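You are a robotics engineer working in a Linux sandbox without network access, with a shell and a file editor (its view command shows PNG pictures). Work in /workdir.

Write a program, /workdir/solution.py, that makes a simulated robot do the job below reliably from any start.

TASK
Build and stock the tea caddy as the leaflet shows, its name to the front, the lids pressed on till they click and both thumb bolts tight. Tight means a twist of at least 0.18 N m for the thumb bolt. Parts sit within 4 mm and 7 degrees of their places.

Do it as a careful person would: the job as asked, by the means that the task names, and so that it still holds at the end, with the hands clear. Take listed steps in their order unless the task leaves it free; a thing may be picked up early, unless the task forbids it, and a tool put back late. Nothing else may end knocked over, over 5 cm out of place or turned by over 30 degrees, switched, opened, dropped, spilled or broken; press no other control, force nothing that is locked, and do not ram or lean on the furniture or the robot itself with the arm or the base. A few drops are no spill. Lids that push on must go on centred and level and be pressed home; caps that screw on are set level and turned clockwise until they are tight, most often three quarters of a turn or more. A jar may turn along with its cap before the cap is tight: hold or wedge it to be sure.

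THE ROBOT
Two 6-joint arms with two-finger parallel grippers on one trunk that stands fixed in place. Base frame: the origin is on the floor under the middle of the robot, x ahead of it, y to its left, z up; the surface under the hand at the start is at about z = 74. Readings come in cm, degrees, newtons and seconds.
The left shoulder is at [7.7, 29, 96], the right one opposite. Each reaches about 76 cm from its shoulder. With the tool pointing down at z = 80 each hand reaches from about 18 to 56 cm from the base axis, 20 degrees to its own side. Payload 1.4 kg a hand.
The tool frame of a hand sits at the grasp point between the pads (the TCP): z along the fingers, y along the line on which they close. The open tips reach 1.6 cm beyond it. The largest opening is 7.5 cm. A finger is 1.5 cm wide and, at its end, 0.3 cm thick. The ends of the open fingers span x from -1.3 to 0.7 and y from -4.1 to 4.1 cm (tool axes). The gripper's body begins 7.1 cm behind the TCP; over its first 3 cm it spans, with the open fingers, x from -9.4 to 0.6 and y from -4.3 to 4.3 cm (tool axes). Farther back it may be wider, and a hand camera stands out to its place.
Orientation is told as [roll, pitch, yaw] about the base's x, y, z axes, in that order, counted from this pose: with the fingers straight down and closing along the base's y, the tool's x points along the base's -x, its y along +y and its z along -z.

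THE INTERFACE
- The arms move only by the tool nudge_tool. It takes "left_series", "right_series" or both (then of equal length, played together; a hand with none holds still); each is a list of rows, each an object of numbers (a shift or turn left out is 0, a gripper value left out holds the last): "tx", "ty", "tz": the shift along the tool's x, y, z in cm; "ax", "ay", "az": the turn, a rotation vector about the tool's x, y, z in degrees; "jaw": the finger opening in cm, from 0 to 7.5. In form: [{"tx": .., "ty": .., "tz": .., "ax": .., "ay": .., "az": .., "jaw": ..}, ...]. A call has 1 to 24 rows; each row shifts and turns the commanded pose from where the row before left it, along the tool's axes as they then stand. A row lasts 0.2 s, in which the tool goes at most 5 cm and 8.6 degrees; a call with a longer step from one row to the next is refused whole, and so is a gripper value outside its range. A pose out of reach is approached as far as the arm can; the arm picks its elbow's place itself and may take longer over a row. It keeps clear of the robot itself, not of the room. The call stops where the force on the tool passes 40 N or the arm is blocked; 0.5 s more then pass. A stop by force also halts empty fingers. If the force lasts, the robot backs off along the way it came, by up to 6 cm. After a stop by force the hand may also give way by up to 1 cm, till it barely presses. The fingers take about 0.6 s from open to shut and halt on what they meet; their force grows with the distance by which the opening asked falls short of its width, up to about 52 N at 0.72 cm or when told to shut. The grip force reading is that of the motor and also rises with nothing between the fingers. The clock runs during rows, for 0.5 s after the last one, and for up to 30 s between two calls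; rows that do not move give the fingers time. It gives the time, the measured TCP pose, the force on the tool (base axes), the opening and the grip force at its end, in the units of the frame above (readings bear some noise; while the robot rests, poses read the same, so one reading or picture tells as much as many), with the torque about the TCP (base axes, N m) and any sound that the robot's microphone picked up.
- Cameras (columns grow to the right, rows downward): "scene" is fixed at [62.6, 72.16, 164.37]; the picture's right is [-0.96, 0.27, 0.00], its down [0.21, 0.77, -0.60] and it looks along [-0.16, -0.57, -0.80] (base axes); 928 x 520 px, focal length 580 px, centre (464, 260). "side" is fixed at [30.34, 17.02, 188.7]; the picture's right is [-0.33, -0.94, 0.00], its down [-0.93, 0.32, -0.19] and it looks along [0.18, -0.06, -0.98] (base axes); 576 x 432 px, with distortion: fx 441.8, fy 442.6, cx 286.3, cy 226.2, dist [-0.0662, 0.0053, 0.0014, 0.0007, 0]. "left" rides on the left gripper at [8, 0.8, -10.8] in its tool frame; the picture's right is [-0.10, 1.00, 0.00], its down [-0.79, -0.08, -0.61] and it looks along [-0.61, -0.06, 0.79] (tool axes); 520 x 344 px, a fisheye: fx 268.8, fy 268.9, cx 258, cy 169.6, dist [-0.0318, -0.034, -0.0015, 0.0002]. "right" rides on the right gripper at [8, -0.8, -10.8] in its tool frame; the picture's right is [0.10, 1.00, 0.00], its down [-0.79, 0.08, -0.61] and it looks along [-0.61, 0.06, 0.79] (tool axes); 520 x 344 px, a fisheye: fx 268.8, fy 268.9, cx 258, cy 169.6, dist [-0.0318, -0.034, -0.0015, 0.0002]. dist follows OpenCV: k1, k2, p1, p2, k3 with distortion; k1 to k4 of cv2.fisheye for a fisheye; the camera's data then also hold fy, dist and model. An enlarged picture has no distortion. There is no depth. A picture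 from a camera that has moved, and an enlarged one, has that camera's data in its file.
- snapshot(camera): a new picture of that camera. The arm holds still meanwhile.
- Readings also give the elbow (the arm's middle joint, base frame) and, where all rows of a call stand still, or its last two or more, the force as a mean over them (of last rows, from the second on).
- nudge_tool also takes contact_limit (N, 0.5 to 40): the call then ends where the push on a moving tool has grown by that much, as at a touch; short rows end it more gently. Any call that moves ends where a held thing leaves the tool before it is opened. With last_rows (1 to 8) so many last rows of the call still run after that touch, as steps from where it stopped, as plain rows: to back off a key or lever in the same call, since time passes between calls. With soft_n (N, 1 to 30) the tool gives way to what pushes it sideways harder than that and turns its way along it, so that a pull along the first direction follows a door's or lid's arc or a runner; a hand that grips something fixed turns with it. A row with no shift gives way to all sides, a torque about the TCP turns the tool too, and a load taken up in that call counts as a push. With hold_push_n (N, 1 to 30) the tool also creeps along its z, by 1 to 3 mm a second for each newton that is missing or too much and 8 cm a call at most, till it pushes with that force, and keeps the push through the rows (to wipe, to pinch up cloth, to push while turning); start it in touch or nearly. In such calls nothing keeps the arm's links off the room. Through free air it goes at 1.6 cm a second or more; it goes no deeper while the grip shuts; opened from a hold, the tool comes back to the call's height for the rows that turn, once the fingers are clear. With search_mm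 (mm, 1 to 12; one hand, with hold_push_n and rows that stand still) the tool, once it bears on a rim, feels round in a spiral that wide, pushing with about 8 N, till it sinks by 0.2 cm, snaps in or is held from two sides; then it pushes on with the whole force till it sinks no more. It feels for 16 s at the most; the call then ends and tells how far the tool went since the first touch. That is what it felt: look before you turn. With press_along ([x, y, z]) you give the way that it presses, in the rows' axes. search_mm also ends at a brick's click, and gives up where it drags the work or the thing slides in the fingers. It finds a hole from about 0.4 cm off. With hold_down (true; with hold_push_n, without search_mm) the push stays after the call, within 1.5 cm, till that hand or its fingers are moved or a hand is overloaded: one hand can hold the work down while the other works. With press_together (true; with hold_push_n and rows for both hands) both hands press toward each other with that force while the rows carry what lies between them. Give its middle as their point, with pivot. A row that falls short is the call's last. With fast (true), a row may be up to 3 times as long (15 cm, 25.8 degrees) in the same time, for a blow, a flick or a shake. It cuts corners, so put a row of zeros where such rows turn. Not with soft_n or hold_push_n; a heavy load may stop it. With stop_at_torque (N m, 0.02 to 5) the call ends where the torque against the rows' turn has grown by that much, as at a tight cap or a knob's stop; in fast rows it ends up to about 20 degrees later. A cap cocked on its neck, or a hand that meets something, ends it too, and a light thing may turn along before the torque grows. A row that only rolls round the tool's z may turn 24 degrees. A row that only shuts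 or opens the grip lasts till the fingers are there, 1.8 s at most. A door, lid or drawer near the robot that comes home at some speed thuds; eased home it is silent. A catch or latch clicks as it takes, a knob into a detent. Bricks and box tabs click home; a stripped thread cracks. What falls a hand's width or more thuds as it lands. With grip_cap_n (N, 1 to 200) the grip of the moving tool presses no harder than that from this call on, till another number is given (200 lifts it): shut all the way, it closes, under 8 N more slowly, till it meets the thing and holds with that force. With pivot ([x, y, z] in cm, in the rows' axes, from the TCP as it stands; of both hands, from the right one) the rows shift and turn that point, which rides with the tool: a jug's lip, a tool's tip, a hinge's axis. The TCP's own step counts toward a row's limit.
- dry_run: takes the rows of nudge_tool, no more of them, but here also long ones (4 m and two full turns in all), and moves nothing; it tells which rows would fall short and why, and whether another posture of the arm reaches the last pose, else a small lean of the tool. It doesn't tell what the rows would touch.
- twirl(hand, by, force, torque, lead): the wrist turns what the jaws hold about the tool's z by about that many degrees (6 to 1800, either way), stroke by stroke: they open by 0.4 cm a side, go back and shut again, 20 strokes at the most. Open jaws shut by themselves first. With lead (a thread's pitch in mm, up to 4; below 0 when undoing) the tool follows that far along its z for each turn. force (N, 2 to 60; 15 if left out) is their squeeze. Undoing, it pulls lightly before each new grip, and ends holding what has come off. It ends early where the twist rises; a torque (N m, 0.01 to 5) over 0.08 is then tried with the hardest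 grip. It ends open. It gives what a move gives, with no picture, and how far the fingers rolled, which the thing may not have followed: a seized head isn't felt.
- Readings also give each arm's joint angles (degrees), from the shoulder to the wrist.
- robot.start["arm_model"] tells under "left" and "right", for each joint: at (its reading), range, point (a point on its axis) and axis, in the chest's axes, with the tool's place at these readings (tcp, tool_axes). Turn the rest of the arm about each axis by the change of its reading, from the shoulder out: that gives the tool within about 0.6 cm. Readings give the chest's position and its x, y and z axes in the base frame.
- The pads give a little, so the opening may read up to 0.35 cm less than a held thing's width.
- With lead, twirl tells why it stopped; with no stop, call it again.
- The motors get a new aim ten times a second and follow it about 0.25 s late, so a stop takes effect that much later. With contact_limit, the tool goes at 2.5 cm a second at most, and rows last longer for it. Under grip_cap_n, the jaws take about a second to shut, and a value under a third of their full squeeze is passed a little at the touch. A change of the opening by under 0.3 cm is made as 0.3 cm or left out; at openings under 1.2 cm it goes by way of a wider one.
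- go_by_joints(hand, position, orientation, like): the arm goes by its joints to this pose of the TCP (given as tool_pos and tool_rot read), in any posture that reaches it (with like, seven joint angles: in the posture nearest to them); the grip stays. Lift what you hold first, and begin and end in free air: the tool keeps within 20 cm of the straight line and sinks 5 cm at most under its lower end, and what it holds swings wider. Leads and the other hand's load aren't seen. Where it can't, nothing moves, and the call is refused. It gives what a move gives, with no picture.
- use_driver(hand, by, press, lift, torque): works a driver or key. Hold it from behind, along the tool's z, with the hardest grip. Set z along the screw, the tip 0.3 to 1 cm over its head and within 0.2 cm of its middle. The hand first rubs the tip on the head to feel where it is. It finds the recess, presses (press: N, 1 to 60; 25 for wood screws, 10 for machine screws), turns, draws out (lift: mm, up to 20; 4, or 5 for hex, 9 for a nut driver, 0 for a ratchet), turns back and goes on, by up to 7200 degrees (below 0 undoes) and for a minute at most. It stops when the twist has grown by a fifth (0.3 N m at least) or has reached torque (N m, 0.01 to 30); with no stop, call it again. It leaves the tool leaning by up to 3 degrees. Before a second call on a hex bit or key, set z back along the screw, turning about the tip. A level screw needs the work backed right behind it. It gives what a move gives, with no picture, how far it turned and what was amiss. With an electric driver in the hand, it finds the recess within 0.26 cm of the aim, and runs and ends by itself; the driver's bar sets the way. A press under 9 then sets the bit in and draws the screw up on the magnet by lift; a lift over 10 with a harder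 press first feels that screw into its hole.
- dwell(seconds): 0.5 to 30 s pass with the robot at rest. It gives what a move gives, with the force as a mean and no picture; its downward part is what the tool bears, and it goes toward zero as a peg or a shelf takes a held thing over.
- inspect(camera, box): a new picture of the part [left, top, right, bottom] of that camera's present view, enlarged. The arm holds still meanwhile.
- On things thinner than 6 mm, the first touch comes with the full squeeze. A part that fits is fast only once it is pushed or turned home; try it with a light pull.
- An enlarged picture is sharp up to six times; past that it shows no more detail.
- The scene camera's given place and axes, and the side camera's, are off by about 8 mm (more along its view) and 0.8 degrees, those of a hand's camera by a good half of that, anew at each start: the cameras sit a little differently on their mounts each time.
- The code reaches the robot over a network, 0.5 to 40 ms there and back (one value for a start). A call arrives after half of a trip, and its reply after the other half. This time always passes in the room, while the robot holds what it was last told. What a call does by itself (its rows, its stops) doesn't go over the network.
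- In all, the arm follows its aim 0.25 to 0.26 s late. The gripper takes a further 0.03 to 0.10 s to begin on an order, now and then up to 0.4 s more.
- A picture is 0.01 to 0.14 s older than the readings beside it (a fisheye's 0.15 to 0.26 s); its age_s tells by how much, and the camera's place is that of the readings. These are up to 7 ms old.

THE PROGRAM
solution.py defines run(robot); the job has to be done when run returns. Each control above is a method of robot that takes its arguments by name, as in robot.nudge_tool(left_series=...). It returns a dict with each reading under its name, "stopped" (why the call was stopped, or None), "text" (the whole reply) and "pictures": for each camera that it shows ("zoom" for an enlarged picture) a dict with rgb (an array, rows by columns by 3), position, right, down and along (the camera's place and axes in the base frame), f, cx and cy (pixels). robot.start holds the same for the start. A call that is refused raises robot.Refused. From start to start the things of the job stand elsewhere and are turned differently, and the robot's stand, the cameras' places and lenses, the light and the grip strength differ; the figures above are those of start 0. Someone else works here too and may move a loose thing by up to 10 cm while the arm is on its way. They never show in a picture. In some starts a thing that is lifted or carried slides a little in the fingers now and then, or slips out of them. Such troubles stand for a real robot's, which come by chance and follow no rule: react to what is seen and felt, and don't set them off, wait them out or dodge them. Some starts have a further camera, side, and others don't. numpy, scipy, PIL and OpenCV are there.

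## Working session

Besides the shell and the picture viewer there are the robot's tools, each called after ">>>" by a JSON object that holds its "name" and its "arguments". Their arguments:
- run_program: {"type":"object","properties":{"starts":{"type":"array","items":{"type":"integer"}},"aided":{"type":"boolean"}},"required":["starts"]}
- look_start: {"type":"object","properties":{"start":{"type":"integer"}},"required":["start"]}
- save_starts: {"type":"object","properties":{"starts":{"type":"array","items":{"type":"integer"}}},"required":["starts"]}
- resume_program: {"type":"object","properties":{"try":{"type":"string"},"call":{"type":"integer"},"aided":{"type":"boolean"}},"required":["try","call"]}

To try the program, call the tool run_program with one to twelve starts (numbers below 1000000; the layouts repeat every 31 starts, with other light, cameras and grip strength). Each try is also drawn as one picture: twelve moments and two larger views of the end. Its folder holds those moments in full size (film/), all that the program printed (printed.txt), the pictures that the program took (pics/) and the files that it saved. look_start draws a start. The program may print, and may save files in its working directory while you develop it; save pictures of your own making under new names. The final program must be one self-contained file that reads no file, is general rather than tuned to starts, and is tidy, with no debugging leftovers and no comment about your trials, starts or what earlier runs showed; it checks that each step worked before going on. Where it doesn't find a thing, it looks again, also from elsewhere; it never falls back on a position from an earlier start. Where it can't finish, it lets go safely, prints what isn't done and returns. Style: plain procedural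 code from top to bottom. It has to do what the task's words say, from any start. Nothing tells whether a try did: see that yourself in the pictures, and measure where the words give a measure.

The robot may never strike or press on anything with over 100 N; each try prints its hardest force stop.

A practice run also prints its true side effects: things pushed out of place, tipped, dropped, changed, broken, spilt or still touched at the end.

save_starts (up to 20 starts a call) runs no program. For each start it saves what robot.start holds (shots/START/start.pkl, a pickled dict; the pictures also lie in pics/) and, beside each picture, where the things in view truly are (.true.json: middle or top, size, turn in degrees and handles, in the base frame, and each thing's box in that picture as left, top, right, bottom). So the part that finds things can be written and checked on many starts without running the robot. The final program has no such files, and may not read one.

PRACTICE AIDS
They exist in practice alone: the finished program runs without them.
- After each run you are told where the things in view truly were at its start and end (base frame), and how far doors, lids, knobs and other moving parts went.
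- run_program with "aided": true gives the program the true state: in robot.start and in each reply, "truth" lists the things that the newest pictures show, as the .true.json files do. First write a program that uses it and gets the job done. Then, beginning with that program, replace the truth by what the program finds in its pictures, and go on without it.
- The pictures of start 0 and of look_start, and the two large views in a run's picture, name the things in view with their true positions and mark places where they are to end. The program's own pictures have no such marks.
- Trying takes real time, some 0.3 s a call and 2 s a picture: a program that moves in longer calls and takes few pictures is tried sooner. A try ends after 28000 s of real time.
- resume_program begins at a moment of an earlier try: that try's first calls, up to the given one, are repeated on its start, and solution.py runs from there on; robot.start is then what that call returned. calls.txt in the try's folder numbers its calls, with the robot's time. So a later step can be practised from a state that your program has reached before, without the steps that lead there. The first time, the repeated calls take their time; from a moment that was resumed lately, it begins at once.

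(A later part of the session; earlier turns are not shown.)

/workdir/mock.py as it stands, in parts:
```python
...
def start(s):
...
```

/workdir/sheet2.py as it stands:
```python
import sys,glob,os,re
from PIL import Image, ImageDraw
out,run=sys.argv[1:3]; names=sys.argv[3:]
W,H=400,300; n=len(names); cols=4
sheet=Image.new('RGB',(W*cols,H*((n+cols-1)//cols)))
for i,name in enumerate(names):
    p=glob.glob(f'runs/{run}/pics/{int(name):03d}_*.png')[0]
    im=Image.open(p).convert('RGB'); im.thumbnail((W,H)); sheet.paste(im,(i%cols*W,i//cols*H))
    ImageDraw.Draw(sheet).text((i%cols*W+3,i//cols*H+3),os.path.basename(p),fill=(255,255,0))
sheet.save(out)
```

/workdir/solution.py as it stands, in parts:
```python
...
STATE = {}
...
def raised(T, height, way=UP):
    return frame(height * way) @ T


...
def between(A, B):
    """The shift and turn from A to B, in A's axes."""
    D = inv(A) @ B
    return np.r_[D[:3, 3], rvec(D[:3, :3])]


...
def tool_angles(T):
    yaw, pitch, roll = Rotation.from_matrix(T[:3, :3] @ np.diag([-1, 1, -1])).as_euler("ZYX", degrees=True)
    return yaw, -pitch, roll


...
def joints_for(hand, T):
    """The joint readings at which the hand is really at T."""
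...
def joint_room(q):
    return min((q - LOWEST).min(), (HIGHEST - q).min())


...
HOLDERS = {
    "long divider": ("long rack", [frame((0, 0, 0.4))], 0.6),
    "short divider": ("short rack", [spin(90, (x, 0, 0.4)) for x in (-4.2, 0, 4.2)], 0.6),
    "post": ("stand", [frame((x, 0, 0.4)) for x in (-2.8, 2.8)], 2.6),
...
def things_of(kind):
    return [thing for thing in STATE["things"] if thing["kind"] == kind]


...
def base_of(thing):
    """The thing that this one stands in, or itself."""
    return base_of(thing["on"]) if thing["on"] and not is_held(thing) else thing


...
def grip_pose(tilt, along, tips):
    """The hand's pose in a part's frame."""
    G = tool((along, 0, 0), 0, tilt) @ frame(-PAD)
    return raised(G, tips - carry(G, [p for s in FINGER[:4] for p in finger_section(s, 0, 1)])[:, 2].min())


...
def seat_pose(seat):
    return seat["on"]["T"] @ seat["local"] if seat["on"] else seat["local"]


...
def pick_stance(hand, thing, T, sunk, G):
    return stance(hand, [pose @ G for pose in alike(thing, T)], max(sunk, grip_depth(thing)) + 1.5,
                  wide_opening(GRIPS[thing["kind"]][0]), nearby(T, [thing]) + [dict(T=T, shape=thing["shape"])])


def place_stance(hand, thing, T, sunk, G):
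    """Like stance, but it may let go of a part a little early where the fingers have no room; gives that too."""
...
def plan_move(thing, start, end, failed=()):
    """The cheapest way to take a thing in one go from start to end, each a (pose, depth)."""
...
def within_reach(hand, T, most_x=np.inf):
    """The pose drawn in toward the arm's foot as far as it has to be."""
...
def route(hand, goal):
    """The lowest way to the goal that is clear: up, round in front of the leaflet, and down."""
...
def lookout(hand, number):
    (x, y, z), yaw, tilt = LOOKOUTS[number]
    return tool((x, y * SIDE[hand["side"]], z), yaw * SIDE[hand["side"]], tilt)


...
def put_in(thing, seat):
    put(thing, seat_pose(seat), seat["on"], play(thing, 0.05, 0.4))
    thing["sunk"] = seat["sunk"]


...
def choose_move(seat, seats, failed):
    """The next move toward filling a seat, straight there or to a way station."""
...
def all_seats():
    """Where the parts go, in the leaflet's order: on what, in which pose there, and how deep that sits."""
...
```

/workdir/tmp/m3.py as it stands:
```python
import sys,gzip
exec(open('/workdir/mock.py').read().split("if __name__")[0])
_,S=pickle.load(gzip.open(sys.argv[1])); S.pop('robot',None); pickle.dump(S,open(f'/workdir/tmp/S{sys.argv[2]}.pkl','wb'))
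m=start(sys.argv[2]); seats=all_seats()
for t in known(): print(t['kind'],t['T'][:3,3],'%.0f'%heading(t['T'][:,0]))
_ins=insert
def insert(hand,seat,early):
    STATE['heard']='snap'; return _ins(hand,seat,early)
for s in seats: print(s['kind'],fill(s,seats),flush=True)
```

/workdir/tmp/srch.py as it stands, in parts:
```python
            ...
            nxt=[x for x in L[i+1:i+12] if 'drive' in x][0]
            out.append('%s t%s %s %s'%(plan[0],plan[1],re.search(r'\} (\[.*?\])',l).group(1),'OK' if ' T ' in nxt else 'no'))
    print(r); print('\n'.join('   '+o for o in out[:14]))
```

View /workdir/tmp/c57.png

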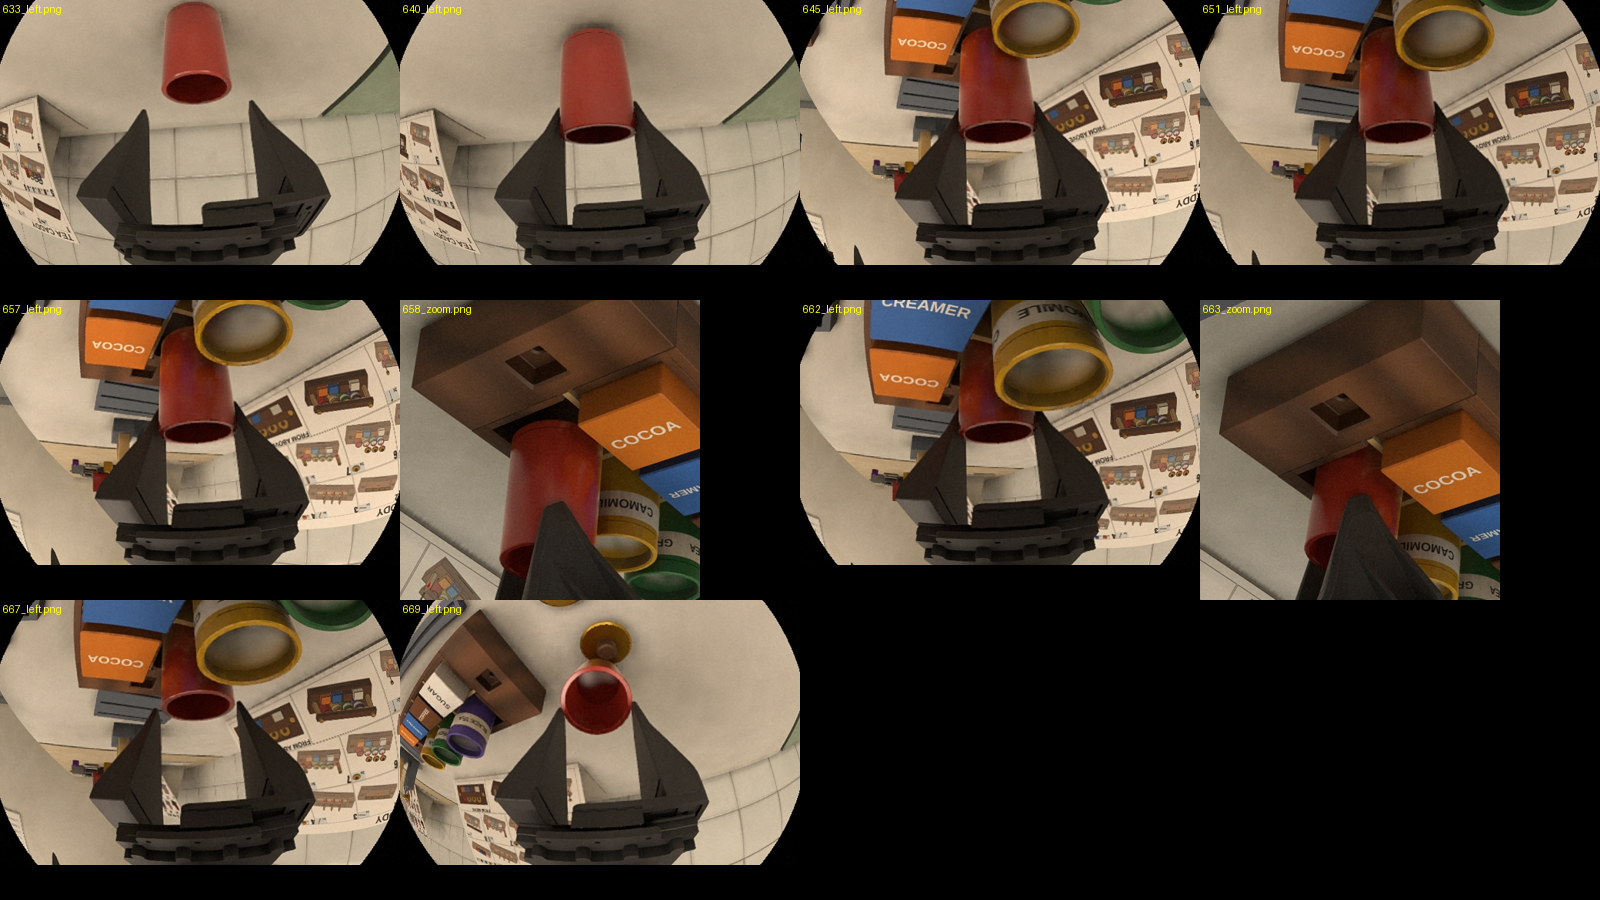

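```bash
cd /workdir && pkill -f m3.py; sed -n '/^def send/,/^def set_jaw/p' solution.py; sed -n '/^def route/,/^def travel/p' solution.py; grep -n "^def grip_depth" -A4 solution.py; grep -n "travel(.*, [0-9a-z.]*)" solution.py | head -20; awk '{printf "%s:%s:%s  ", $1,$2,substr($4,1,4)}' runs/052_start28/calls.txt | tail -c 700; cat > tmp/m4.py <<'E'
import sys,gzip
exec(open('/workdir/mock.py').read().split("if __name__")[0])
m=start('28'); seats=all_seats()
print(things_of('tray')[0]['T'][:3,3], STATE['front'])
ld=things_of('long divider')[0]; put_in(ld,seats[0]); ld['done']=True
ds=sorted(things_of('short divider'),key=lambda t:t['T'][1,3])
def show(m): return '%.1f'%m['cost']+(' %s %s %s'%(m['hand']['side'],np.round(tool_angles(m['H'])),np.round(m['G'][:3,3],1)) if m['cost']<99 else '')
for s in (1,2,3):
    for d in ds: print('rack',d['T'][:2,3],'->',s,seat_pose(seats[s])[:2,3],show(plan_move(d,(d['T'],.6),(seat_pose(seats[s]),seats[s]['sunk']))))
for a in (2,3):
    print(a,'->1',show(plan_move(ds[0],(seat_pose(seats[a]),seats[a]['sunk']),(seat_pose(seats[1]),seats[1]['sunk']))))
d=ds[0]
for side,hand in STATE['hands'].items():
  for s in (1,2,3):
    for along in (-2.6,2.6,-3.4,3.4):
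        print(side,s,along,'place',' '.join('%4.1f'%min(99,place_stance(hand,d,seat_pose(seats[s]),seats[s]['sunk'],grip_pose(t,along,1.1))[0]) for t in range(-10,70,5)),'| pick',' '.join('%4.1f'%min(99,pick_stance(hand,d,seat_pose(seats[s]),seats[s]['sunk'],grip_pose(t,along,1.1))[0]) for t in range(-10,70,10))) if along<0 else 0
E
OMP_NUM_THREADS=1 python3 tmp/m4.py
```

```text
def send(hand, poses, jaw=None, **options):
    """Commands the poses, a row each. False if the arm was stopped or fell short."""
    rows = rows_through(hand["aim"], poses, 3 if options.get("fast") else 1)
    if jaw is not None:
        rows[0]["jaw"] = float(np.clip(jaw, 0, 7.5))
    hand["aim"] = poses[-1]
    return all(nudge(hand, rows[first:first + 24], **options) for first in range(0, len(rows), 24))


def drive(hand, path, touching=False, jaw=None, repeats=2, **options):
    """Takes the hand through these true poses, leading each joint by its friction. False if it doesn't get there.

    Unless it is touching something, where the joints come to rest also tells where the command really lies.
    """
    side, arm = hand["side"], hand["on"]
    q = start = arm["q"]
    way, poses = np.zeros(6), []
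    for T in path:
        target = joints_for(hand, T)
        # Where the elbow can't stretch any farther, the hand is to fall short rather than sink.
        target = np.clip(target + max(LOWEST[2] - target[2], 0) * np.array([0, -0.5, 1, -0.5, 0, 0]), LOWEST, HIGHEST)
        moving = np.abs(target - q) > 0.08
        way, q = np.where(moving, np.sign(target - q), way), np.where(moving, target, q)
        poses.append(forward(np.clip(q + way * FRICTION, LOWEST - 0.9, HIGHEST + 0.9), side))
    if not send(hand, poses + poses[-1:], jaw, **options):
        return False
    if touching:
        return True
    miss = (forward(q, side) - arm["read"])[:3, 3]
    far = norm(miss) > 0.9
    if far and unit(miss) @ STATE["reply"][side + "_ft_force"] < -9:
        return False
    trust = 0.9 if far or hand["adrift"] else 0.7 if norm(q - start) > 15 else 0.45
    hand.update(aim=forward(inverse(hand["aim"], side) + trust * (arm["q"] - q), side), adrift=far)
    if far and repeats:
        return drive(hand, line(hand["T"], path[-1]), repeats=repeats - 1)
    return norm((hand["T"] - path[-1])[:3, 3]) < 1.5


def line(A, B, step=1.0, turn=4.0):
    """Poses on the straight way from A to B."""
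    motion = between(A, B)
    count = int(max(1, np.ceil(norm(motion[:3]) / step), np.ceil(norm(motion[3:]) / turn)))
    return [A @ screw(motion * (i + 1) / count) for i in range(count)]


def settle(hand, T, points=((0, 0, 0),), within=0.08, tries=4):
    """Corrects the hand till these points (in its frame) are where they would be with the hand at T.

    False if something keeps it from there.
    """
    for _ in range(tries):
        if norm((carry(hand["T"], points) - carry(T, points)) * [1, 1, 0.4]).max() < within:
            break
        if not drive(hand, line(hand["T"], T)):
            return False
    return True


def press(hand, force, rows=3, **options):
    """Pushes straight down with this force."""
    nudge(hand, [{"tz": 0.0}] * rows, hold_push_n=force, press_along=(-hand["T"][2, :3]).tolist(), **options)


def set_jaw(hand, opening, **options):
def route(hand, goal):
    """The lowest way to the goal that is clear: up, round in front of the leaflet, and down."""
    held, start = hand["holds"], hand["T"]
    points = gripper_points(hand["opening"])
    if held:
        load = surface(held["shape"], 0.3)
        points = np.r_[points, np.c_[carry(held["local"], load[:, :3]), load[:, 3]]]
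    scene = known(with_riders(held) if held else ()) + [STATE["hands"][OTHER[hand["side"]]], PLATE]
    tray = things_of("tray")[0]
    most_x = tray["T"][0, 3] + 9 if tray["known"] else np.inf
    best = (-np.inf, None)
    for way, height in itertools.product((swing, by_joints), np.arange(min(start[2, 3], goal[2, 3]), 114, 2)):
        if best[0] > (1.3 if way is swing else 0.5):
            break
        above = [raised(T, max(0, height - T[2, 3])) for T in (start, goal)]
        ends = [within_reach(hand, T) for T in above]
        inner = [within_reach(hand, T, most_x) for T in ends]
        across = (line(ends[0], inner[0], 3) + [within_reach(hand, T, most_x) for T in way(hand, *inner)]
                  + line(inner[1], ends[1], 3))
        up, down = line(start, ends[0], 2) + ends[:1], ends[1:] + line(ends[1], goal, 2)
        if min(joint_room(joints_for(hand, T)) for T in across) > 0:
            room = min(clearance(ends[:1] + across, points, scene), clearance(up + down, points, scene) + 1.6)
            best = max(best, (room, up + across + down), key=FIRST)
    return best[1]


# ---------------------------------------------------------------- looking round

# Poses of the left hand (mirrored for the right) from which its camera overlooks the table: place, yaw, tilt.
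LOOKOUTS = (((22, 44, 104), 15, 15), ((30, 36, 102), -50, 33), ((33, 17, 98), -15, 5), ((38, 38, 96), 20, 15))
SEARCH_ORDER = ("tray", "bar", "long rack", "short rack", "stand", "creamer", "cocoa", "beaker", "black tea",
                "green tea", "camomile", "coffee", "sugar", "lid", "post", "long divider", "short divider", "bolt")


def lookout(hand, number):
    (x, y, z), yaw, tilt = LOOKOUTS[number]
    return tool((x, y * SIDE[hand["side"]], z), yaw * SIDE[hand["side"]], tilt)


def travel(hand, goal, jaw=None):
1221:def grip_depth(thing):
1222-    """How far the fingertips go down past a standing thing's top."""
1223-    return thing["shape"]["high"][2] - GRIPS[thing["kind"]][1]
1224-
1225-
1508:            travel(hand, frame((0, 0, -3 * (count // len(LOOKOUTS)))) @ lookout(hand, count % len(LOOKOUTS)), 7.5)
1532:    if hand["parked"] != number and travel(hand, lookout(hand, number), 7.5):
1715:        moved = travel(hand, above, opening) if height > depth + 1 else drive(hand, line(hand["T"], above))
1956:        if H is not None and travel(hand, raised(H, 2)):
2022:        if not (travel(hand, within_reach(hand, raised(H, 3)), 0) and sight(hand, thing)):
2191:        if travel(hand, raised(on_bolt(seat, start, tilt), 3), STROKE_OPENING) and sight(hand, seat["on"]):
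2227:            travel(hand, lookout(hand, number), 7.5)
2315:    travel(hand, lookout(hand, 0), 7.5)
94.8:nudg  44:99.9:nudg  45:101.9:nudg  46:102.7:nudg  47:104.4:nudg  48:104.4:snap  49:104.5:insp  50:127.5:nudg  51:128.8:nudg  52:128.9:snap  53:151.1:nudg  54:151.1:snap  55:153.3:nudg  56:153.4:snap  57:154.8:nudg  58:155.8:nudg  59:157.3:nudg  60:158.3:nudg  61:159.2:nudg  62:160.6:nudg  63:160.6:snap  64:160.7:insp  65:164.9:nudg  66:165.0:snap  67:165.0:insp  68:168.4:nudg  69:168.5:snap  70:168.5:insp  71:169.5:snap  72:171.1:nudg  73:172.1:nudg  74:173.0:nudg  75:174.0:nudg  76:174.9:nudg  77:175.0:snap  78:175.0:insp  79:181.4:nudg  80:186.5:nudg  81:188.3:nudg  82:189.2:nudg  83:190.8:nudg  84:190.8:snap  85:197.9:nudg  86:209.8:nudg  87:211.6:nudg  88:211.6:snap  89:246.1:nudg  [50.14 16.76 74.  ] 26.592874786695567
rack [ 55.85 -15.63] -> 1 [50.08 22.56] inf
rack [ 55.41 -11.45] -> 1 [50.08 22.56] 4.5 left [ 15.  34. -17.] [ 4.  -0.4  3. ]
rack [54.97 -7.27] -> 1 [50.08 22.56] 3.0 left [10. 35. -7.] [ 3.2 -0.2  2.9]
rack [ 55.85 -15.63] -> 2 [50.14 16.76] 5.9 right [ 17.  39. -18.] [ 4.1 -0.4  3. ]
rack [ 55.41 -11.45] -> 2 [50.14 16.76] 4.5 left [ 15.  34. -17.] [ 4.  -0.4  3. ]
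rack [54.97 -7.27] -> 2 [50.14 16.76] 3.0 left [10. 35. -7.] [ 3.2 -0.2  2.9]
rack [ 55.85 -15.63] -> 3 [50.2  10.96] 1.7 right [ 6. 35.  0.] [3.2 0.  2.8]
rack [ 55.41 -11.45] -> 3 [50.2  10.96] 1.7 right [ 6. 35.  0.] [3.2 0.  2.8]
rack [54.97 -7.27] -> 3 [50.2  10.96] 1.7 right [ 6. 35.  0.] [3.2 0.  2.8]
2 ->1 0.8 left [ 1. 10. -0.] [-2.9  0.   2.8]
3 ->1 0.9 left [ 1. 10. -0.] [-2.9  0.   2.8]
left 1 -2.6 place 99.0  0.6  0.4  0.3  0.2  0.2  0.2  0.2  0.3  0.3  0.3  0.4  0.5 99.0 99.0 99.0 | pick 99.0  0.4  0.2  0.2  0.3  0.3  0.5 99.0
left 1 -3.4 place  1.5  0.5  0.3  0.3  0.2  0.2  0.2  0.3  0.3  0.3  0.4 99.0 99.0 99.0 99.0 99.0 | pick  1.4  0.3  0.2  0.2  0.3  0.4 99.0 99.0
left 2 -2.6 place 99.0  0.9  0.5  0.3  0.3  0.3  0.2  0.3  0.3  0.3  0.3  0.4  0.4 99.0 99.0 99.0 | pick 99.0  0.4  0.3  0.2  0.3  0.3  0.4 99.0
left 2 -3.4 place 99.0  0.7  0.4  0.3  0.3  0.3  0.3  0.3  0.3  0.3  0.3 99.0 99.0 99.0 99.0 99.0 | pick 99.0  0.4  0.3  0.3  0.3  0.3 99.0 99.0
left 3 -2.6 place 99.0 99.0  0.8  0.5  0.4  0.3  0.3  0.3  0.3  0.3  0.3  0.3  0.4 99.0 99.0 99.0 | pick 99.0  0.7  0.4  0.3  0.3  0.3  0.4 99.0
left 3 -3.4 place 99.0 99.0  0.6  0.4  0.3  0.3  0.3  0.3  0.3  0.3  0.3 99.0 99.0 99.0 99.0 99.0 | pick 99.0  0.6  0.3  0.3  0.3  0.3 99.0 99.0
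right 1 -2.6 place 99.0 99.0 99.0 99.0 99.0 99.0 99.0 99.0 99.0 99.0 99.0 99.0 99.0 99.0 99.0 99.0 | pick 99.0 99.0 99.0 99.0 99.0 99.0 99.0 99.0
right 1 -3.4 place 99.0 99.0 99.0 99.0 99.0 99.0 99.0 99.0 99.0 99.0 99.0 99.0 99.0 99.0 99.0 99.0 | pick 99.0 99.0 99.0 99.0 99.0 99.0 99.0 99.0
right 2 -2.6 place 99.0 99.0 99.0 99.0 99.0 99.0 99.0 99.0 99.0 99.0 99.0  0.7  0.5 99.0 99.0 99.0 | pick 99.0 99.0 99.0 99.0 99.0 99.0  0.5 99.0
right 2 -3.4 place 99.0 99.0 99.0 99.0 99.0 99.0 99.0 99.0 99.0 99.0  2.1 99.0 99.0 99.0 99.0 99.0 | pick 99.0 99.0 99.0 99.0 99.0  1.9 99.0 99.0
right 3 -2.6 place 99.0 99.0 99.0 99.0 99.0 99.0 99.0 99.0  0.6  0.5  0.4  0.4  0.3 99.0 99.0 99.0 | pick 99.0 99.0 99.0 99.0  0.6  0.4  0.3 99.0
right 3 -3.4 place 99.0 99.0 99.0 99.0 99.0 99.0 99.0  1.3  0.5  0.4  0.4 99.0 99.0 99.0 99.0 99.0 | pick 99.0 99.0 99.0 99.0  0.5  0.4 99.0 99.0
```

```bash
cd /workdir && sed -n '/^def swing/,/^def route/p' solution.py; sed -n '/^def park/,/^def [a-z_]*(.*$/p' solution.py | head -24; sed -n '/^def joints_for/,/^def [a-z_]*(.*$/p' solution.py | head -12; ls runs/052_start28/pics | tail -8; tail -5 tmp/mock28.txt | cut -c1-200; cat > tmp/m5.py <<'E'
import sys,gzip
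exec(open('/workdir/mock.py').read().split("if __name__")[0])
m=start('28'); seats=all_seats()
for h in STATE['hands'].values(): print(h['side'],h['T'][:3,3],np.round(tool_angles(h['T'])),h['on']['q'],joints_for(h,h['T']),joint_room(joints_for(h,h['T'])))
mv=choose_move(seats[0],seats,[]); h=mv['hand']
goal=within_reach(h,raised(mv['H'],mv['depth']+6)); print(route(h,goal) is not None, mv['thing']['lost'], base_of(mv['thing'])['lost'], between(mv['thing']['T']@mv['G'],mv['H']))
ld=things_of('long divider')[0]; put_in(ld,seats[0]); ld['done']=True
d=things_of('short divider')[0]; put_in(d,seats[3]); mv=choose_move(seats[1],seats,[]); print(mv['cost'],mv['hand']['side'],between(mv['thing']['T']@mv['G'],mv['H']))
goal=within_reach(h,raised(mv['H'],mv['depth']+6))
for n in range(4):
    h['T']=lookout(h,n); print(n,route(h,goal) is not None)
E
OMP_NUM_THREADS=1 python3 tmp/m5.py; python3 sheet2.py tmp/c28.png 052_start28 $(ls runs/052_start28/pics | grep png | tail -8 | cut -d_ -f1)
```

```text
def swing(hand, A, B, step=3.5):
    """Poses from A to B on an arc round the arm's foot, easing in and out."""
    foot, ends = FOOT * [1, SIDE[hand["side"]], 0], []
    for T in (A, B):
        out, (yaw, tilt, roll) = T[:3, 3] - foot, tool_angles(T)
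        ends.append(np.array([norm(out[:2]), heading(out), out[2], wrap(yaw - heading(out)), tilt, roll]))
    change = ends[1] - ends[0]
    length = norm([change[0], np.radians(change[1]) * max(ends[0][0], ends[1][0]), change[2]])
    count = int(max(length / step, norm([change[1] + change[3], change[4], change[5]]) / 6.5)) + 3
    speed = np.minimum(np.minimum(np.arange(count), np.arange(count)[::-1]) + 0.6, 2)
    poses = []
    for part in np.cumsum(speed) / speed.sum():
        radius, turn, z, yaw, tilt, roll = ends[0] + part * change
        poses.append(tool(foot + rot([0, 0, turn]) @ [radius, 0, z], turn + yaw, tilt, roll))
    return poses


def by_joints(hand, A, B):
    """Poses from A to B with all joints turning evenly."""
    a, b = joints_for(hand, A), joints_for(hand, B)
    return [true_pose(hand["side"], q, hand["on"]["errors"]) for q in np.linspace(a, b, int(norm(b - a) / 5) + 2)[1:]]


# ---------------------------------------------------------------- finding things

GRID_STEP = 0.8
GRID = np.stack(np.meshgrid(np.arange(12, 92, GRID_STEP), np.arange(-72, 76, GRID_STEP), [TABLE], indexing="ij"),
                -1)[:, :, 0]


def likeness(a, b):
    """How alike two colours are (0 to 1), going more by hue than by brightness."""
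    d = np.log(np.asarray(a) + 0.06) - np.log(np.asarray(b) + 0.06)
    return np.exp(-0.5 * (((d[..., 0] - d[..., 1]) / 0.17) ** 2 + ((d[..., 2] - d[..., 1]) / 0.27) ** 2
                          + (d.mean(-1) / 0.45) ** 2))


def with_riders(thing):
    return [thing] + [rider for other in STATE["things"] if other["on"] is thing for rider in with_riders(other)]


def is_held(thing):
    return thing["on"] is not None and thing["on"]["kind"] == "hand"


def base_of(thing):
    """The thing that this one stands in, or itself."""
    return base_of(thing["on"]) if thing["on"] and not is_held(thing) else thing


def corners_of(thing, grow=0.0):
    model = thing["shape"]
    return carry(thing["T"], list(itertools.product(*zip(model["low"] - grow, model["high"] + grow))))


def middle_of(thing):
    return carry(thing["T"], thing["shape"]["middle"])


def has_fallen(thing):
    return thing["on"] is None and lean(thing["T"]) > 25


def lying_poses(thing):
    """The poses, over a level surface, in which a thing lies when it has fallen over."""
    points = surface(thing["shape"])[:, :3]
    return [frame(-UP * (points @ rot(turn)[2]).min(), rot(turn)) for turn in LYING.get(thing["kind"], ())]


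def colour_fit(view, group, scene):
    """How well the picture has the things' colours, how well the table's round them, and how much of them shows."""
    eye = view["camera"]["T"][:3, 3]
    corners = np.vstack([corners_of(thing, 1.2) for thing in group])
    low, high = corners.min(0), corners.max(0)
    P = low + (high - low) * np.random.default_rng(0).random((900, 3))
    uv, rays = project(view, P), unit(P - eye)
    paint, owner = render(group + scene, eye, rays)
    like = likeness(sample(view["image"], uv[None])[0], paint)
    usable = in_picture(view, uv) & np.isfinite(like)
    on_it, round_it = usable & (owner >= 0) & (owner < len(group)), usable & (owner < 0)
    whole = cast(group, eye, rays)[1] >= 0
    return (like[on_it].sum() / max(on_it.sum(), 1), (like[round_it].sum() + 1) / (round_it.sum() + 1),
            on_it.sum() / max(whole.sum(), 1))


def patch_of(thing, rest):
    """The middle and the size of the patch of colour that a thing makes when it rests in this pose."""
    model = thing["shape"]
    if lean(rest):
        corners = carry(rest, model["solids"][0]["corners"])
        return corners.mean(0), np.ptp(corners, axis=0)
    middle = {"stand": (0, 5.5, 0.75), "sugar": (0, 0, 1)}.get(thing["kind"], (0, 0, 0.4))
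    return middle * np.array([1, 1, model["high"][2]]), model["high"] - model["low"]


def patches(view, thing, rest, scene, near):
    """Places on the table where the picture has a patch of the thing's colour and size, with the patch's heading."""
    model, eye = thing["shape"], view["camera"]["T"][:3, 3]
    middle, size = patch_of(thing, rest)
    white = thing["kind"] == "sugar"
    P = GRID + UP * middle[2]
    uv = project(view, P)
    image = sample(view["image"], uv)
    free = in_picture(view, uv) & (norm(GRID - near[0]) < near[1] + size[0] if near else True)
    paint, owner = render(scene, eye, unit(P[free] - eye))
    free[free] = (owner < 0) | (likeness(image[free], paint) < 0.3) & (lean(rest) > 0)
    like = (free * likeness(image, 0.85 * np.array(COLOUR[model["solids"][0]["colour"]]))).astype(np.float32)
    if white:
        # On the white table this carton stands out only by its bright top.
        level = cv2.morphologyEx(image.mean(-1), cv2.MORPH_CLOSE, np.ones((3, 3)))
        ring = cv2.dilate(level, cv2.circle(np.zeros((15, 15), np.uint8), (7, 7), 7, 1))
        like *= np.clip((level - cv2.blur(ring, (3, 3))) / 0.15 + 0.2, 0, 1)
    half = int((size[:2].max() / 2 + 4.5) / GRID_STEP)
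    offsets = GRID_STEP * np.stack(np.meshgrid(*[np.arange(-half, half + 1)] * 2, [0], indexing="ij"), -1)[:, :, 0]
    yaws = np.arange(0, 180, 10) if size[0] > 1.5 * size[1] else [0]
    scores = []
    for yaw in yaws:
        beyond = (np.abs(offsets @ rot([0, 0, yaw])) - size / 2).max(-1)
        core, rim = beyond < 0.3, (beyond > 2.5) & (beyond < 4.2)
        scores.append(cv2.filter2D(like, -1, (core / core.sum() - rim / rim.sum()).astype(np.float32)))
    best, spots = np.max(scores, axis=0), []
    while len(spots) < (8 if white else 5) and best.max() > 0.07:
        at = np.unravel_index(best.argmax(), best.shape)
        spots.append((GRID[at], yaws[np.argmax([score[at] for score in scores])] if len(yaws) > 1 else None))
        best[norm(GRID - GRID[at]) < max(4, 0.4 * size[0])] = 0
    return spots


def guesses(view, thing, rest, scene, near):
    """Poses at which the edges of the thing, resting so, roughly show in the view, with a score for each."""
    found_poses, eye, middle = [], view["camera"]["T"][:3, 3], patch_of(thing, rest)[0]
    symmetry = 360 if lean(rest) else thing["shape"]["symmetry"]
    members = [(inv(thing["T"]) @ rider["T"], rider["shape"]) for rider in with_riders(thing)]
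    shifts = np.array([(x, y, 0) for x in np.arange(-3.6, 3.7, 0.6) for y in np.arange(-3.6, 3.7, 0.6)])
    spots = patches(view, thing, rest, scene, near)
    for spot, yaw in list(spots) if lean(rest) else ():
        # What has fallen may lie on the thing that shows behind it.
        ray = unit(spot + middle[2] * UP - eye)
        height = (eye + ray * cast(scene, eye, ray[None])[0])[2] - TABLE
        spots += [(spot + ray * height / ray[2], yaw)] if 0.5 < height < RIM + 0.5 else []
    for spot, yaw in spots:
        blur = int(np.clip(round(0.3 * view["focal"][0] / norm(spot - eye)), 1, 5))
        tried = []
        for turn in np.arange(0, max(symmetry, 1), 15) if yaw is None else yaw + np.array([-5, 0, 5]):
            if thing["known"] and symmetry:
                turn = heading(thing["T"][:, 0]) + wrap(turn - heading(thing["T"][:, 0]), symmetry)
            T = spin(turn, spot) @ frame(middle * [-1, -1, 0]) @ rest
            group = [dict(T=T @ local, shape=model) for local, model in members]
            found = edges(view, group, group + scene)
            amount = found["weight"].sum()
            if amount > 2:
                found = thinned(found, 70)
                score = agreement(view, found, edge_points(group, found) + shifts[:, None], blur)
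                tried.append((score.max(), amount, frame(shifts[score.argmax()]) @ T))
        tried.sort(key=lambda guess: -guess[0] * guess[1] ** 0.5)
        found_poses += [(score, T) for score, _, T in tried[:2 if symmetry == 360 else 1]]
    return found_poses


def in_rack(thing):
    return thing["on"] is not None and thing["on"]["kind"].endswith("rack")


def tip_in_rack(divider, tip):
    """Sets a divider into the nearest slot of its rack, leaning by so much."""
    slot = min(HOLDERS[divider["kind"]][1], key=lambda slot: norm((slot - divider["local"])[:3, 3]))
    T = divider["on"]["T"] @ slot @ frame(UP / 3, rot([tip, 0, 0])) @ frame(-UP / 3)
    put(divider, T, divider["on"], np.array([0.05, 0.05, 0.05, 3, 0.5, 0.3]))


def find_leans(views, group, scene):
    """In its rack a divider stands upright or leans over to either side: takes for each what the views show."""
    for divider in filter(in_rack, group):
        scores = {}
        for tip in (0, -RACK_LEAN, RACK_LEAN):
            tip_in_rack(divider, tip)
            shown = [(view, edges(view, [divider], scene)) for view in views]
            scores[tip] = sum(agreement(view, found, edge_points([divider], found)[None], 3)[0]
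                              for view, found in shown if len(found["uv"]) >= 10)
        tip_in_rack(divider, max(scores, key=scores.get))


def measure(views, group, scene, spans=(6, 4, 3)):
    """Seeks and fits a thing with its riders. Leaning dividers then count as upright, for the fingers right them."""
    find_leans(views, group, scene)
    seek(views, group, scene)
    find_leans(views, group, scene)
    tally = fit(views, group, scene, spans)
    for divider in filter(in_rack, group):
        tip_in_rack(divider, 0)
    return tally


def try_pose(thing, T, view, scene):
    """Fits the thing to the view from about T. Gives how much the picture then looks like it (up to about 1)."""
    group = with_riders(thing)
    doubt = [1, 1, 0.5, 6, 6, 7] if lean(T) > 25 else sliding(1.0, 6 if thing["shape"]["symmetry"] else 0)
    put(thing, T, None, doubt, frame(carry(T, thing["shape"]["middle"])))
    tally = measure([view], group, group + scene, (4, 3))
    colour, table, shown = colour_fit(view, group, scene)
    # Many parts close together show their edges less well, and are not mistaken for anything else.
    allowance = 1 + 0.025 * max(len(group) - 5, 0)
    return allowance * support(tally) * min(colour / 0.45, 1) * min(table / 0.55, 1) * min(shown / 0.7, 1)


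def find(thing, views):
    """Looks for a thing: where it was, round there, and lying down; or anywhere if it is new. True if it is found."""
    group = with_riders(thing)
    scene, before, place = whole_scene(group), remember(), thing["T"][:3, 3]
    best, after = 0.72, None
    if thing["known"] and views:
        view = max(views, key=lambda view: edges(view, group, group + scene)["weight"].sum())
        if try_pose(thing, thing["T"], view, scene) > 0.62:
            after = remember()
        recall(before)
    searches = [([np.eye(4)], (place, 13)), (lying_poses(thing), (place, 30))]
    for rests, near in searches if thing["known"] else [([np.eye(4)], None)]:
        ranked = [(*guess, view) for view in views for rest in rests if not after
                  for guess in guesses(view, thing, rest, scene, near)]
        for _, T, view in sorted(ranked, key=lambda guess: -guess[0])[:4]:
            thing["sunk"] = 0
            score = try_pose(thing, T, view, scene)
            if score > best:
                best, after = score, remember()
            recall(before)
            if best > 0.85:
                break
    if after:
        recall(after)
        for member in group:
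            member.update(known=True, lost=False)
    return bool(after)


def backdrop(but=()):
    """The things that stand where they were last seen."""
    return [thing for thing in known(but) if not base_of(thing)["lost"] and base_of(thing)["on"] is None]


def register(view, but=()):
    """Fits the standing things to a new view, and marks those that are gone. False if the view would not fit."""
    things, scene, before, camera = backdrop(but), whole_scene(), remember(), view["camera"]
    if not things:
        return False
    tries = []
    for nudged in (False, True) if camera["on"]["on"] else (False,):
        for thing in things:
            if thing["on"] is None:
                loosen(thing, sliding(0.05, 0.2) * (8 if nudged else 1 if camera["on"]["on"] else 0))
        if nudged:
            loosen(camera["on"]["on"], 2 * LOOK_DOUBT)
        seek([view], things, scene)
        tally = fit([view], things, scene)
        tries.append((support(tally) - 0.08 * nudged, tally, remember()))
        recall(before)
        if support(tally) > 0.7:
            break
    score, tally, after = max(tries, key=FIRST)
    if tally[1, ..., 0].sum() < 10 or score < 0.48:
        return False
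    recall(after)
    camera["placed"] = True
    for thing, borne, due in zip(things, *tally[:, 0, :, 0]):
        if thing["on"] is None and due > 10 and borne < 0.25 * due:
            thing["lost"] = True
    return True


def calibrate_camera(hand, views):
    """Finds where a hand's camera sits from the outline of the open fingers in its pictures."""
    fingers = [new_body("fingers", np.eye(4), hand, shape=finger_shape(hand["opening"]))]
    before, tries = remember(), []
    for view in views:
        seek([view], fingers, fingers)
        tries.append((support(fit(views, fingers, fingers, (4, 3, 3))), remember()))
        recall(before)
    score, after = max(tries, key=FIRST)
    recall(after)
    return score


# ---------------------------------------------------------------- planning grips and routes

# For each part: its width between the fingers, how low on it the fingertips go, and the places along it to hold.
GRIPS = {"long divider": (0.5, 1.1, (0, -3, 3, -6, 6, -9, 9)), "short divider": (0.5, 1.1, (-2.6, 2.6, -3.4, 3.4)),
         "lid": (1.8, 1.3, (0,)), "post": (2.2, 7.2, (0,)), "bar": (3.4, 0.45, (0, -3, 3, -6, 6)),
         "bolt": (2.6, BOLT_LENGTH + 0.2, (0,)), **{kind: (5.1, 3.1, (0, -1.2)) for kind in CARTONS},
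         **{kind: (5.1, 5.4, (0,)) for kind in TINS + ("beaker",)}, "tray": (1.1, FLOOR + 0.5, (0,))}
# Where a square grip has no room: how far aside, aslant and askew the hand may come, for the fingers to right the part.
ODD_GRIPS = {"bar": [(0.7 * i, -slant * i, 0) for slant in (0, 6, 11) for i in (-1, 1)],
             "short divider": [(0, slant, 0) for slant in (-6, 6, -10, 10, -14, 14)],
             **{kind: [(0, 0, skew) for skew in (-10, 10, -18, 18)] for kind in CARTONS}}
# For parts that have fallen over: their width, the axis along which the fingers close, how far the fingertips go past
# the places to hold, and these places, which leave the top free.
LYING_GRIPS = {"long divider": (2.8, 2, 0.12, [(x, 0, 1.4) for x in (-3.5, 3.5, -8.5, 8.5)]),
               "short divider": (2.8, 2, 0.12, [(x, 0, 1.4) for x in (-3.5, 3.5)]),
               "bar": (2.0, 2, 0.85, [(x, 0, 1) for x in (-3, 3)]), "post": (2.2, 1, 0.7, [(0, 0, 2.5), (0, 0, 4.5)]),
               "bolt": (0.5, 1, 0.6, [(0, 0, 7.5)]), "lid": (5.1, 1, 0.5, [(0, 0, 0.8)]),
               **{kind: (5.1, 1, 0.85, [(0, 0, 2.0)]) for kind in TINS + ("beaker",)}}
PAD = np.array([-0.2, 0, 0.8])
HOVER, ARM_RADIUS = 0.7, 3.3
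MEETING = (42, 0, 99)
SIGHT_LINE = np.c_[np.linspace((8, 0, -10.8), (1.5, 0, 1.5), 12), np.full(12, 0.5)]


def grip_pose(tilt, along, tips):
    """The hand's pose in a part's frame."""
    G = tool((along, 0, 0), 0, tilt) @ frame(-PAD)
    return raised(G, tips - carry(G, [p for s in FINGER[:4] for p in finger_section(s, 0, 1)])[:, 2].min())


def is_stock(thing):
    return thing["kind"] in CARTONS + TINS + ("beaker",)


def wide_opening(width):
    return min(width + 2.4, 7.5)


def loose_opening(width):
    return max(width + 0.6, 1.6)


def grip_depth(thing):
    """How far the fingertips go down past a standing thing's top."""
    return thing["shape"]["high"][2] - GRIPS[thing["kind"]][1]


@functools.lru_cache(64)
def gripper_points(opening):
    """Points on the gripper, each with the room that it needs round it."""
    points = []
    for z in np.r_[1.65:-3.2:-0.45, -3.2:-6.4:-1.0]:
        back, front, thick = [np.interp(-z, [-s[0] for s in FINGER], [s[i] for s in FINGER]) for i in (1, 2, 3)]
        room = 0.08 + 0.06 * (1.65 - z)
        for part in np.linspace(0, 1, int((front - back) / (0.4 + room)) + 2):
            points += [(back + part * (front - back), sign * (opening / 2 + y), z, room)
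                       for sign in (-1, 1) for y in (0, 0.3 + part * (thick - 0.3))]
    points += [(x, y, z, 1.0) for x in np.linspace(-9.4, 0.6, 7) for y in np.linspace(-4.3, 4.3, 6) for z in (-7.1, -9)]
    points += [(x, y, z, 2.4) for x, z in ((8, -10.8), (8, -12.5), (4, -12.5)) for y in (-0.8, 0.8)]
    return np.array(points + [(-4.4, 0, -14, 4.8), (-4.4, 0, -18, 5.5)])


def clearance(poses, points, scene):
    """The least room, up to 2.5 cm, between the points (carried through the poses) and the table or the things."""
    P, room = np.vstack([carry(T, points[:, :3]) for T in poses]), np.tile(points[:, 3], len(poses))
    least = min(2.5, (P[:, 2] - TABLE - room).min())
    for thing in scene:
        Q, model = carry(inv(thing["T"]), P), thing["shape"]
        near = np.maximum(model["low"] - Q, Q - model["high"]).max(1) - room < least
        for solid in model["solids"] if near.any() else ():
            gap = (Q[near] @ solid["normals"].T - solid["limits"]).max(1)
            if solid["radius"]:
                gap = np.maximum(gap, norm(Q[near, :2] - solid["centre"]) - solid["radius"])
            least = min(least, (gap - room[near]).min())
    return least


def strain(hand, T):
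    """How awkward a pose is for the arm; infinite if it is out of reach or nearly so."""
    q = joints_for(hand, T)
    room = np.minimum(q - LOWEST, HIGHEST - q) * [1, 1, 0.45, 1, 1, 1]
    return (4 / room ** 1.5).sum() * 3 + abs(q[5]) / 300 if room.min() > 3 else np.inf


def arm_line(hand, T):
    """Points along an arm, from its shoulder to its fingertips, with the hand at T: a row for each link."""
    points = np.r_[linkage(joints_for(hand, T))[0] * [1, SIDE[hand["side"]], 1], [T[:3, 3]]]
    return np.linspace(points[:-1], points[1:], 8, axis=1)


def stance(hand, poses, rise, opening, scene, way=UP):
    """The best of these hand poses to come down on from rise above (or from another way), with its cost."""
    options = [(strain(hand, T), T) for T in poses]
    options = [(max(cost, strain(hand, raised(T, rise, way))), T) for cost, T in options if cost < np.inf]
    points, best = gripper_points(opening), (np.inf, None)
    for cost, T in sorted(options, key=FIRST):
        if cost >= best[0]:
            break
        # The arm shuns the plate by its readings, which differ from where it really is.
        shunned = dict(PLATE, T=T @ inv(forward(joints_for(hand, T), hand["side"])))
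        if (clearance([raised(T, 2, way)], SIGHT_LINE, [PLATE]) > 0
                and clearance([raised(T, step, way) for step in (0, 1, 2.5, rise)], points, scene + [shunned]) > 0):
            room = clearance([np.eye(4)], np.c_[arm_line(hand, T)[1:3].reshape(-1, 3), [ARM_RADIUS] * 16], scene)
            cost += max(0, 1.5 - room) if room > 0 else np.inf
            cost += 0.6 * max(0, 1 - clearance([raised(T, 2, way)], points, scene))
            cost += max(0, 0.7 - clearance([T], points[points[:, 2] < -3], [PLATE, shunned]))
            best = min(best, (cost, T), key=FIRST)
    return best


def seat_pose(seat):
    return seat["on"]["T"] @ seat["local"] if seat["on"] else seat["local"]


def alike(thing, T):
    """The poses that come to the same for this thing."""
    return [T @ spin(turn) for turn in range(0, 360, thing["shape"]["symmetry"] or 15)]


def nearby(T, but):
    return [thing for thing in known(but) if np.min(norm(corners_of(thing) - T[:3, 3])) < 34]


def pick_stance(hand, thing, T, sunk, G):
    return stance(hand, [pose @ G for pose in alike(thing, T)], max(sunk, grip_depth(thing)) + 1.5,
                  wide_opening(GRIPS[thing["kind"]][0]), nearby(T, [thing]) + [dict(T=T, shape=thing["shape"])])


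def place_stance(hand, thing, T, sunk, G):
    """Like stance, but it may let go of a part a little early where the fingers have no room; gives that too."""
    for early in (0, 0.6, 1.2, 1.7) if sunk > 2 and is_stock(thing) else (0,):
        cost, H = stance(hand, [raised(pose, early) @ G for pose in alike(thing, T)], sunk + HOVER + 1 - early,
                         loose_opening(GRIPS[thing["kind"]][0]), nearby(T, [thing]))
        if H is not None:
            return cost + 0.5 * early, H, early
    return np.inf, None, 0


def like_failed(H, failed):
    """What a hand's pose costs for being like those of moves that have failed."""
    return sum(np.exp(-norm(between(H, move["H"]) / np.repeat([3, 15], 3))) for move in failed)


def new_move(cost, hand, thing, T, H, end):
    """A move: the hand is to grip the thing (then at T) at H, coming from its top, and to let go at end."""
    return dict(cost=cost, hand=hand, thing=thing, H=H, G=inv(T) @ H, end=end, way=UP,
                width=GRIPS[thing["kind"]][0], depth=grip_depth(thing))


def plan_move(thing, start, end, failed=()):
    """The cheapest way to take a thing in one go from start to end, each a (pose, depth)."""
    width, tips, places = GRIPS[thing["kind"]]
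    best = dict(cost=np.inf)
    grips = sorted((abs(tilt - 10) / 35 + abs(along) / (2 if width > 5 else 9), tilt, along)
                   for tilt in range(-30, 70, 5) for along in places)
    for (cost, tilt, along), hand in itertools.product(grips, STATE["hands"].values()):
        foot = FOOT * [1, SIDE[hand["side"]], 1]
        if cost >= best["cost"] or max(norm((T[:3, 3] - foot)[:2]) for T, _ in (start, end)) > 74 + abs(along):
            continue
        G, placing = grip_pose(tilt, along, tips), None
        for aside, slant, skew in [(0, 0, 0)] + ODD_GRIPS.get(thing["kind"], []):
            higher = 0.008 * wide_opening(width) * abs(slant)
            odd = frame((0, aside, tips + higher), rot([slant, 0, skew])) @ frame(-tips * UP)
            total = cost + abs(aside) / 4 + abs(slant) * (1 / 20 + start[1] / 5) + abs(skew) / 15
            taking, H = pick_stance(hand, thing, *start, odd @ G) if total < best["cost"] else (np.inf, None)
            if total + taking < best["cost"]:
                placing = placing or place_stance(hand, thing, *end, G)
                total += taking + placing[0] + like_failed(H, failed)
                if total < best["cost"]:
                    best = new_move(total, hand, thing, start[0], H, placing[1])
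    return best


def plan_hand_over(giver, thing, G, seats, failed=()):
    """How the other hand can take over a thing held at G, from its top, for the first of these seats that it can fill.

    The move also has the seat, and the pose in which the giver offers the thing.
    """
    taker, (width, tips, places) = STATE["hands"][OTHER[giver["side"]]], GRIPS[thing["kind"]]
    offers = [tool(MEETING, yaw, tilt, roll) for yaw, tilt, roll in itertools.product(
        range(-120, 121, 20), range(-60, 76, 22), range(-75, 76, 25))]
    offers = [(strain(giver, H) + lean(H @ inv(G)) / 50, H) for H in offers]
    offers = sorted((offer for offer in offers if offer[0] < np.inf), key=FIRST)[:60:2]
    body, best = gripper_points(7.5)[gripper_points(7.5)[:, 2] < -5], dict(cost=np.inf)
    for seat in seats:
        grips = []
        for tilt, along in itertools.product(range(-20, 55, 10), places):
            grip = grip_pose(tilt, along, tips)
            cost, end, _ = place_stance(taker, thing, seat_pose(seat), seat["sunk"], grip)
            grips += [(cost + abs(tilt - 10) / 35 + abs(along) / 9, grip, end)] if cost < np.inf else []
        for (offering, offer), (placing, grip, end) in itertools.product(offers, sorted(grips, key=FIRST)[:10]):
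            if offering + placing < best["cost"]:
                T = offer @ inv(G)
                scene = arm_bodies(dict(giver, T=offer, on=dict(q=joints_for(giver, offer)),
                                        shape=gripper_shape(LYING_GRIPS[thing["kind"]][0] + 1)))
                cost, H = stance(taker, [pose @ grip for pose in alike(thing, T)], grip_depth(thing) + 4,
                                 wide_opening(width), scene, T[:3, 2])
                if H is not None:
                    cost += offering + placing + 2.5 - clearance([H], body, scene) + 3 * like_failed(H, failed)
                    move = dict(new_move(cost, taker, thing, T, H, end), way=T[:3, 2], offer=offer, seat=seat)
                    best = min(best, move, key=lambda move: move["cost"])
        if best["cost"] < np.inf:
            break
    return best


def plan_fetch(thing, seats, failed):
    """How to pick up a thing that has fallen over, so that the other hand can take it for one of these seats."""
    width, axis, past, places = LYING_GRIPS[thing["kind"]]
    across, scene, options = thing["T"][:3, axis], nearby(thing["T"], [thing]), []
    along = unit(np.cross(across, UP))
    for hand, place, flip in itertools.product(STATE["hands"].values(), places, (0, 180)):
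        T, stances = frame(carry(thing["T"], place), np.c_[along, across, np.cross(along, across)]), []
        for skew, roll, tilt in itertools.product((0, -15, 15), (0, -20, 20) if is_stock(thing) else (0,),
                                                  range(-20, 60, 10)):
            H = T @ spin(flip + skew) @ frame(R=rot([roll, 0, 0])) @ grip_pose(tilt, 0, -past)
            cost = abs(tilt - 10) / 35 + abs(skew) / 10 + abs(roll) / 25 + like_failed(H, failed)
            stances.append((cost + stance(hand, [H], 5, wide_opening(width), scene)[0], hand, H))
        options += [option for option in [min(stances, key=FIRST)] if option[0] < np.inf]
    best = dict(cost=np.inf)
    for cost, hand, H in sorted(options, key=FIRST)[:4]:
        onward = plan_hand_over(hand, thing, inv(thing["T"]) @ H, seats)
        if onward["cost"] < np.inf:
            cost += onward["cost"] / 2 + (onward["seat"] is not seats[0])
            move = dict(new_move(cost, hand, thing, thing["T"], H, onward["offer"]), seat=onward["seat"], choices=seats,
                        width=width, depth=corners_of(thing)[:, 2].max() - H[2, 3] + 1.5)
            best = min(best, move, key=lambda move: move["cost"])
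    return best


def free_spots(thing):
    """Free places on the table to put a thing down for the other hand, the handiest first."""
    others = known([thing])
    spots = np.array([(x, y, TABLE) for x in np.arange(STATE["front"] + 3.5, things_of("tray")[0]["T"][0, 3] + 6, 2)
                      for y in np.arange(-36, 37, 2)])
    room = np.full(len(spots), 9.0)
    for other in others:
        Q, model = carry(inv(other["T"]), spots), other["shape"]
        room = np.minimum(room, norm((Q - np.clip(Q, model["low"], model["high"]))[:, :2]))
    far = np.maximum(*[norm((spots - FOOT * [1, sign, 1])[:, :2]) for sign in (-1, 1)])
    merit = room - 0.8 * np.maximum(far - 46, 0) - np.maximum(28 - spots[:, 0], 0)
    merit[room < thing["shape"]["high"][0] + 2.2] = -np.inf
    chosen = []
    while len(chosen) < 6 and merit.max() > -np.inf:
        chosen.append(spots[merit.argmax()])
        merit[norm(spots - chosen[-1]) < 5] = -np.inf
    return chosen


def within_reach(hand, T, most_x=np.inf):
    """The pose drawn in toward the arm's foot as far as it has to be."""
    inward = unit((FOOT * [1, SIDE[hand["side"]], 1] - T[:3, 3]) * [1, 1, 0])
    for pull in range(30):
        drawn = frame(pull * inward) @ T
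        if drawn[0, 3] < most_x and joint_room(joints_for(hand, drawn)) > 2:
            return drawn
    return T


def route(hand, goal):
def park(hand, goals=()):
    """Takes a hand out of the other's way to its goals; if there is room, to where its camera watches the tray."""
    mine, other = arm_line(hand, lookout(hand, 1)).reshape(-1, 1, 1, 3), STATE["hands"][OTHER[hand["side"]]]
    number = 1 if all(norm(mine - arm_line(other, raised(T, 6))).min() > 17 for T in goals) else 0
    if hand["parked"] != number and travel(hand, lookout(hand, number), 7.5):
        hand["parked"] = number
        search([take_view(hand["side"])])


def side_views(hand, focus):
def joints_for(hand, T):
    """The joint readings at which the hand is really at T."""
    side, errors = hand["side"], hand["on"]["errors"]
    q = bent = inverse(inv(footing(side, errors)) @ T @ inv(screw(errors[18:]) @ hand["local"]), side)
    for _ in range(3):
        q = bent - errors[:6] - errors[6:12] * gravity_load(q)
    return q


def joint_room(q):
089_right.json
089_right.png
090_zoom.json
090_zoom.png
097_right.json
097_right.png
103_right.json
103_right.png
left [ 27.96  17.4  103.29] [-7.  2. -4.] [26.27  8.55 83.95 88.21 90.54 26.17] [26.27  8.55 83.95 88.21 90.54 26.17] -1.2128066252207503
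right [ 33.57 -16.4   98.15] [15.  6. -1.] [22.83 10.8  92.49 70.72 89.39  9.58] [22.83 10.8  92.49 70.72 89.39  9.58] 16.27682223723515
False False False [-0. -0.  0.  0.  0. -0.]
0.8848212998694516 left [-0.  0.  0.  0.  0.  0.]
0 True
1 True
2 True
3 True
```

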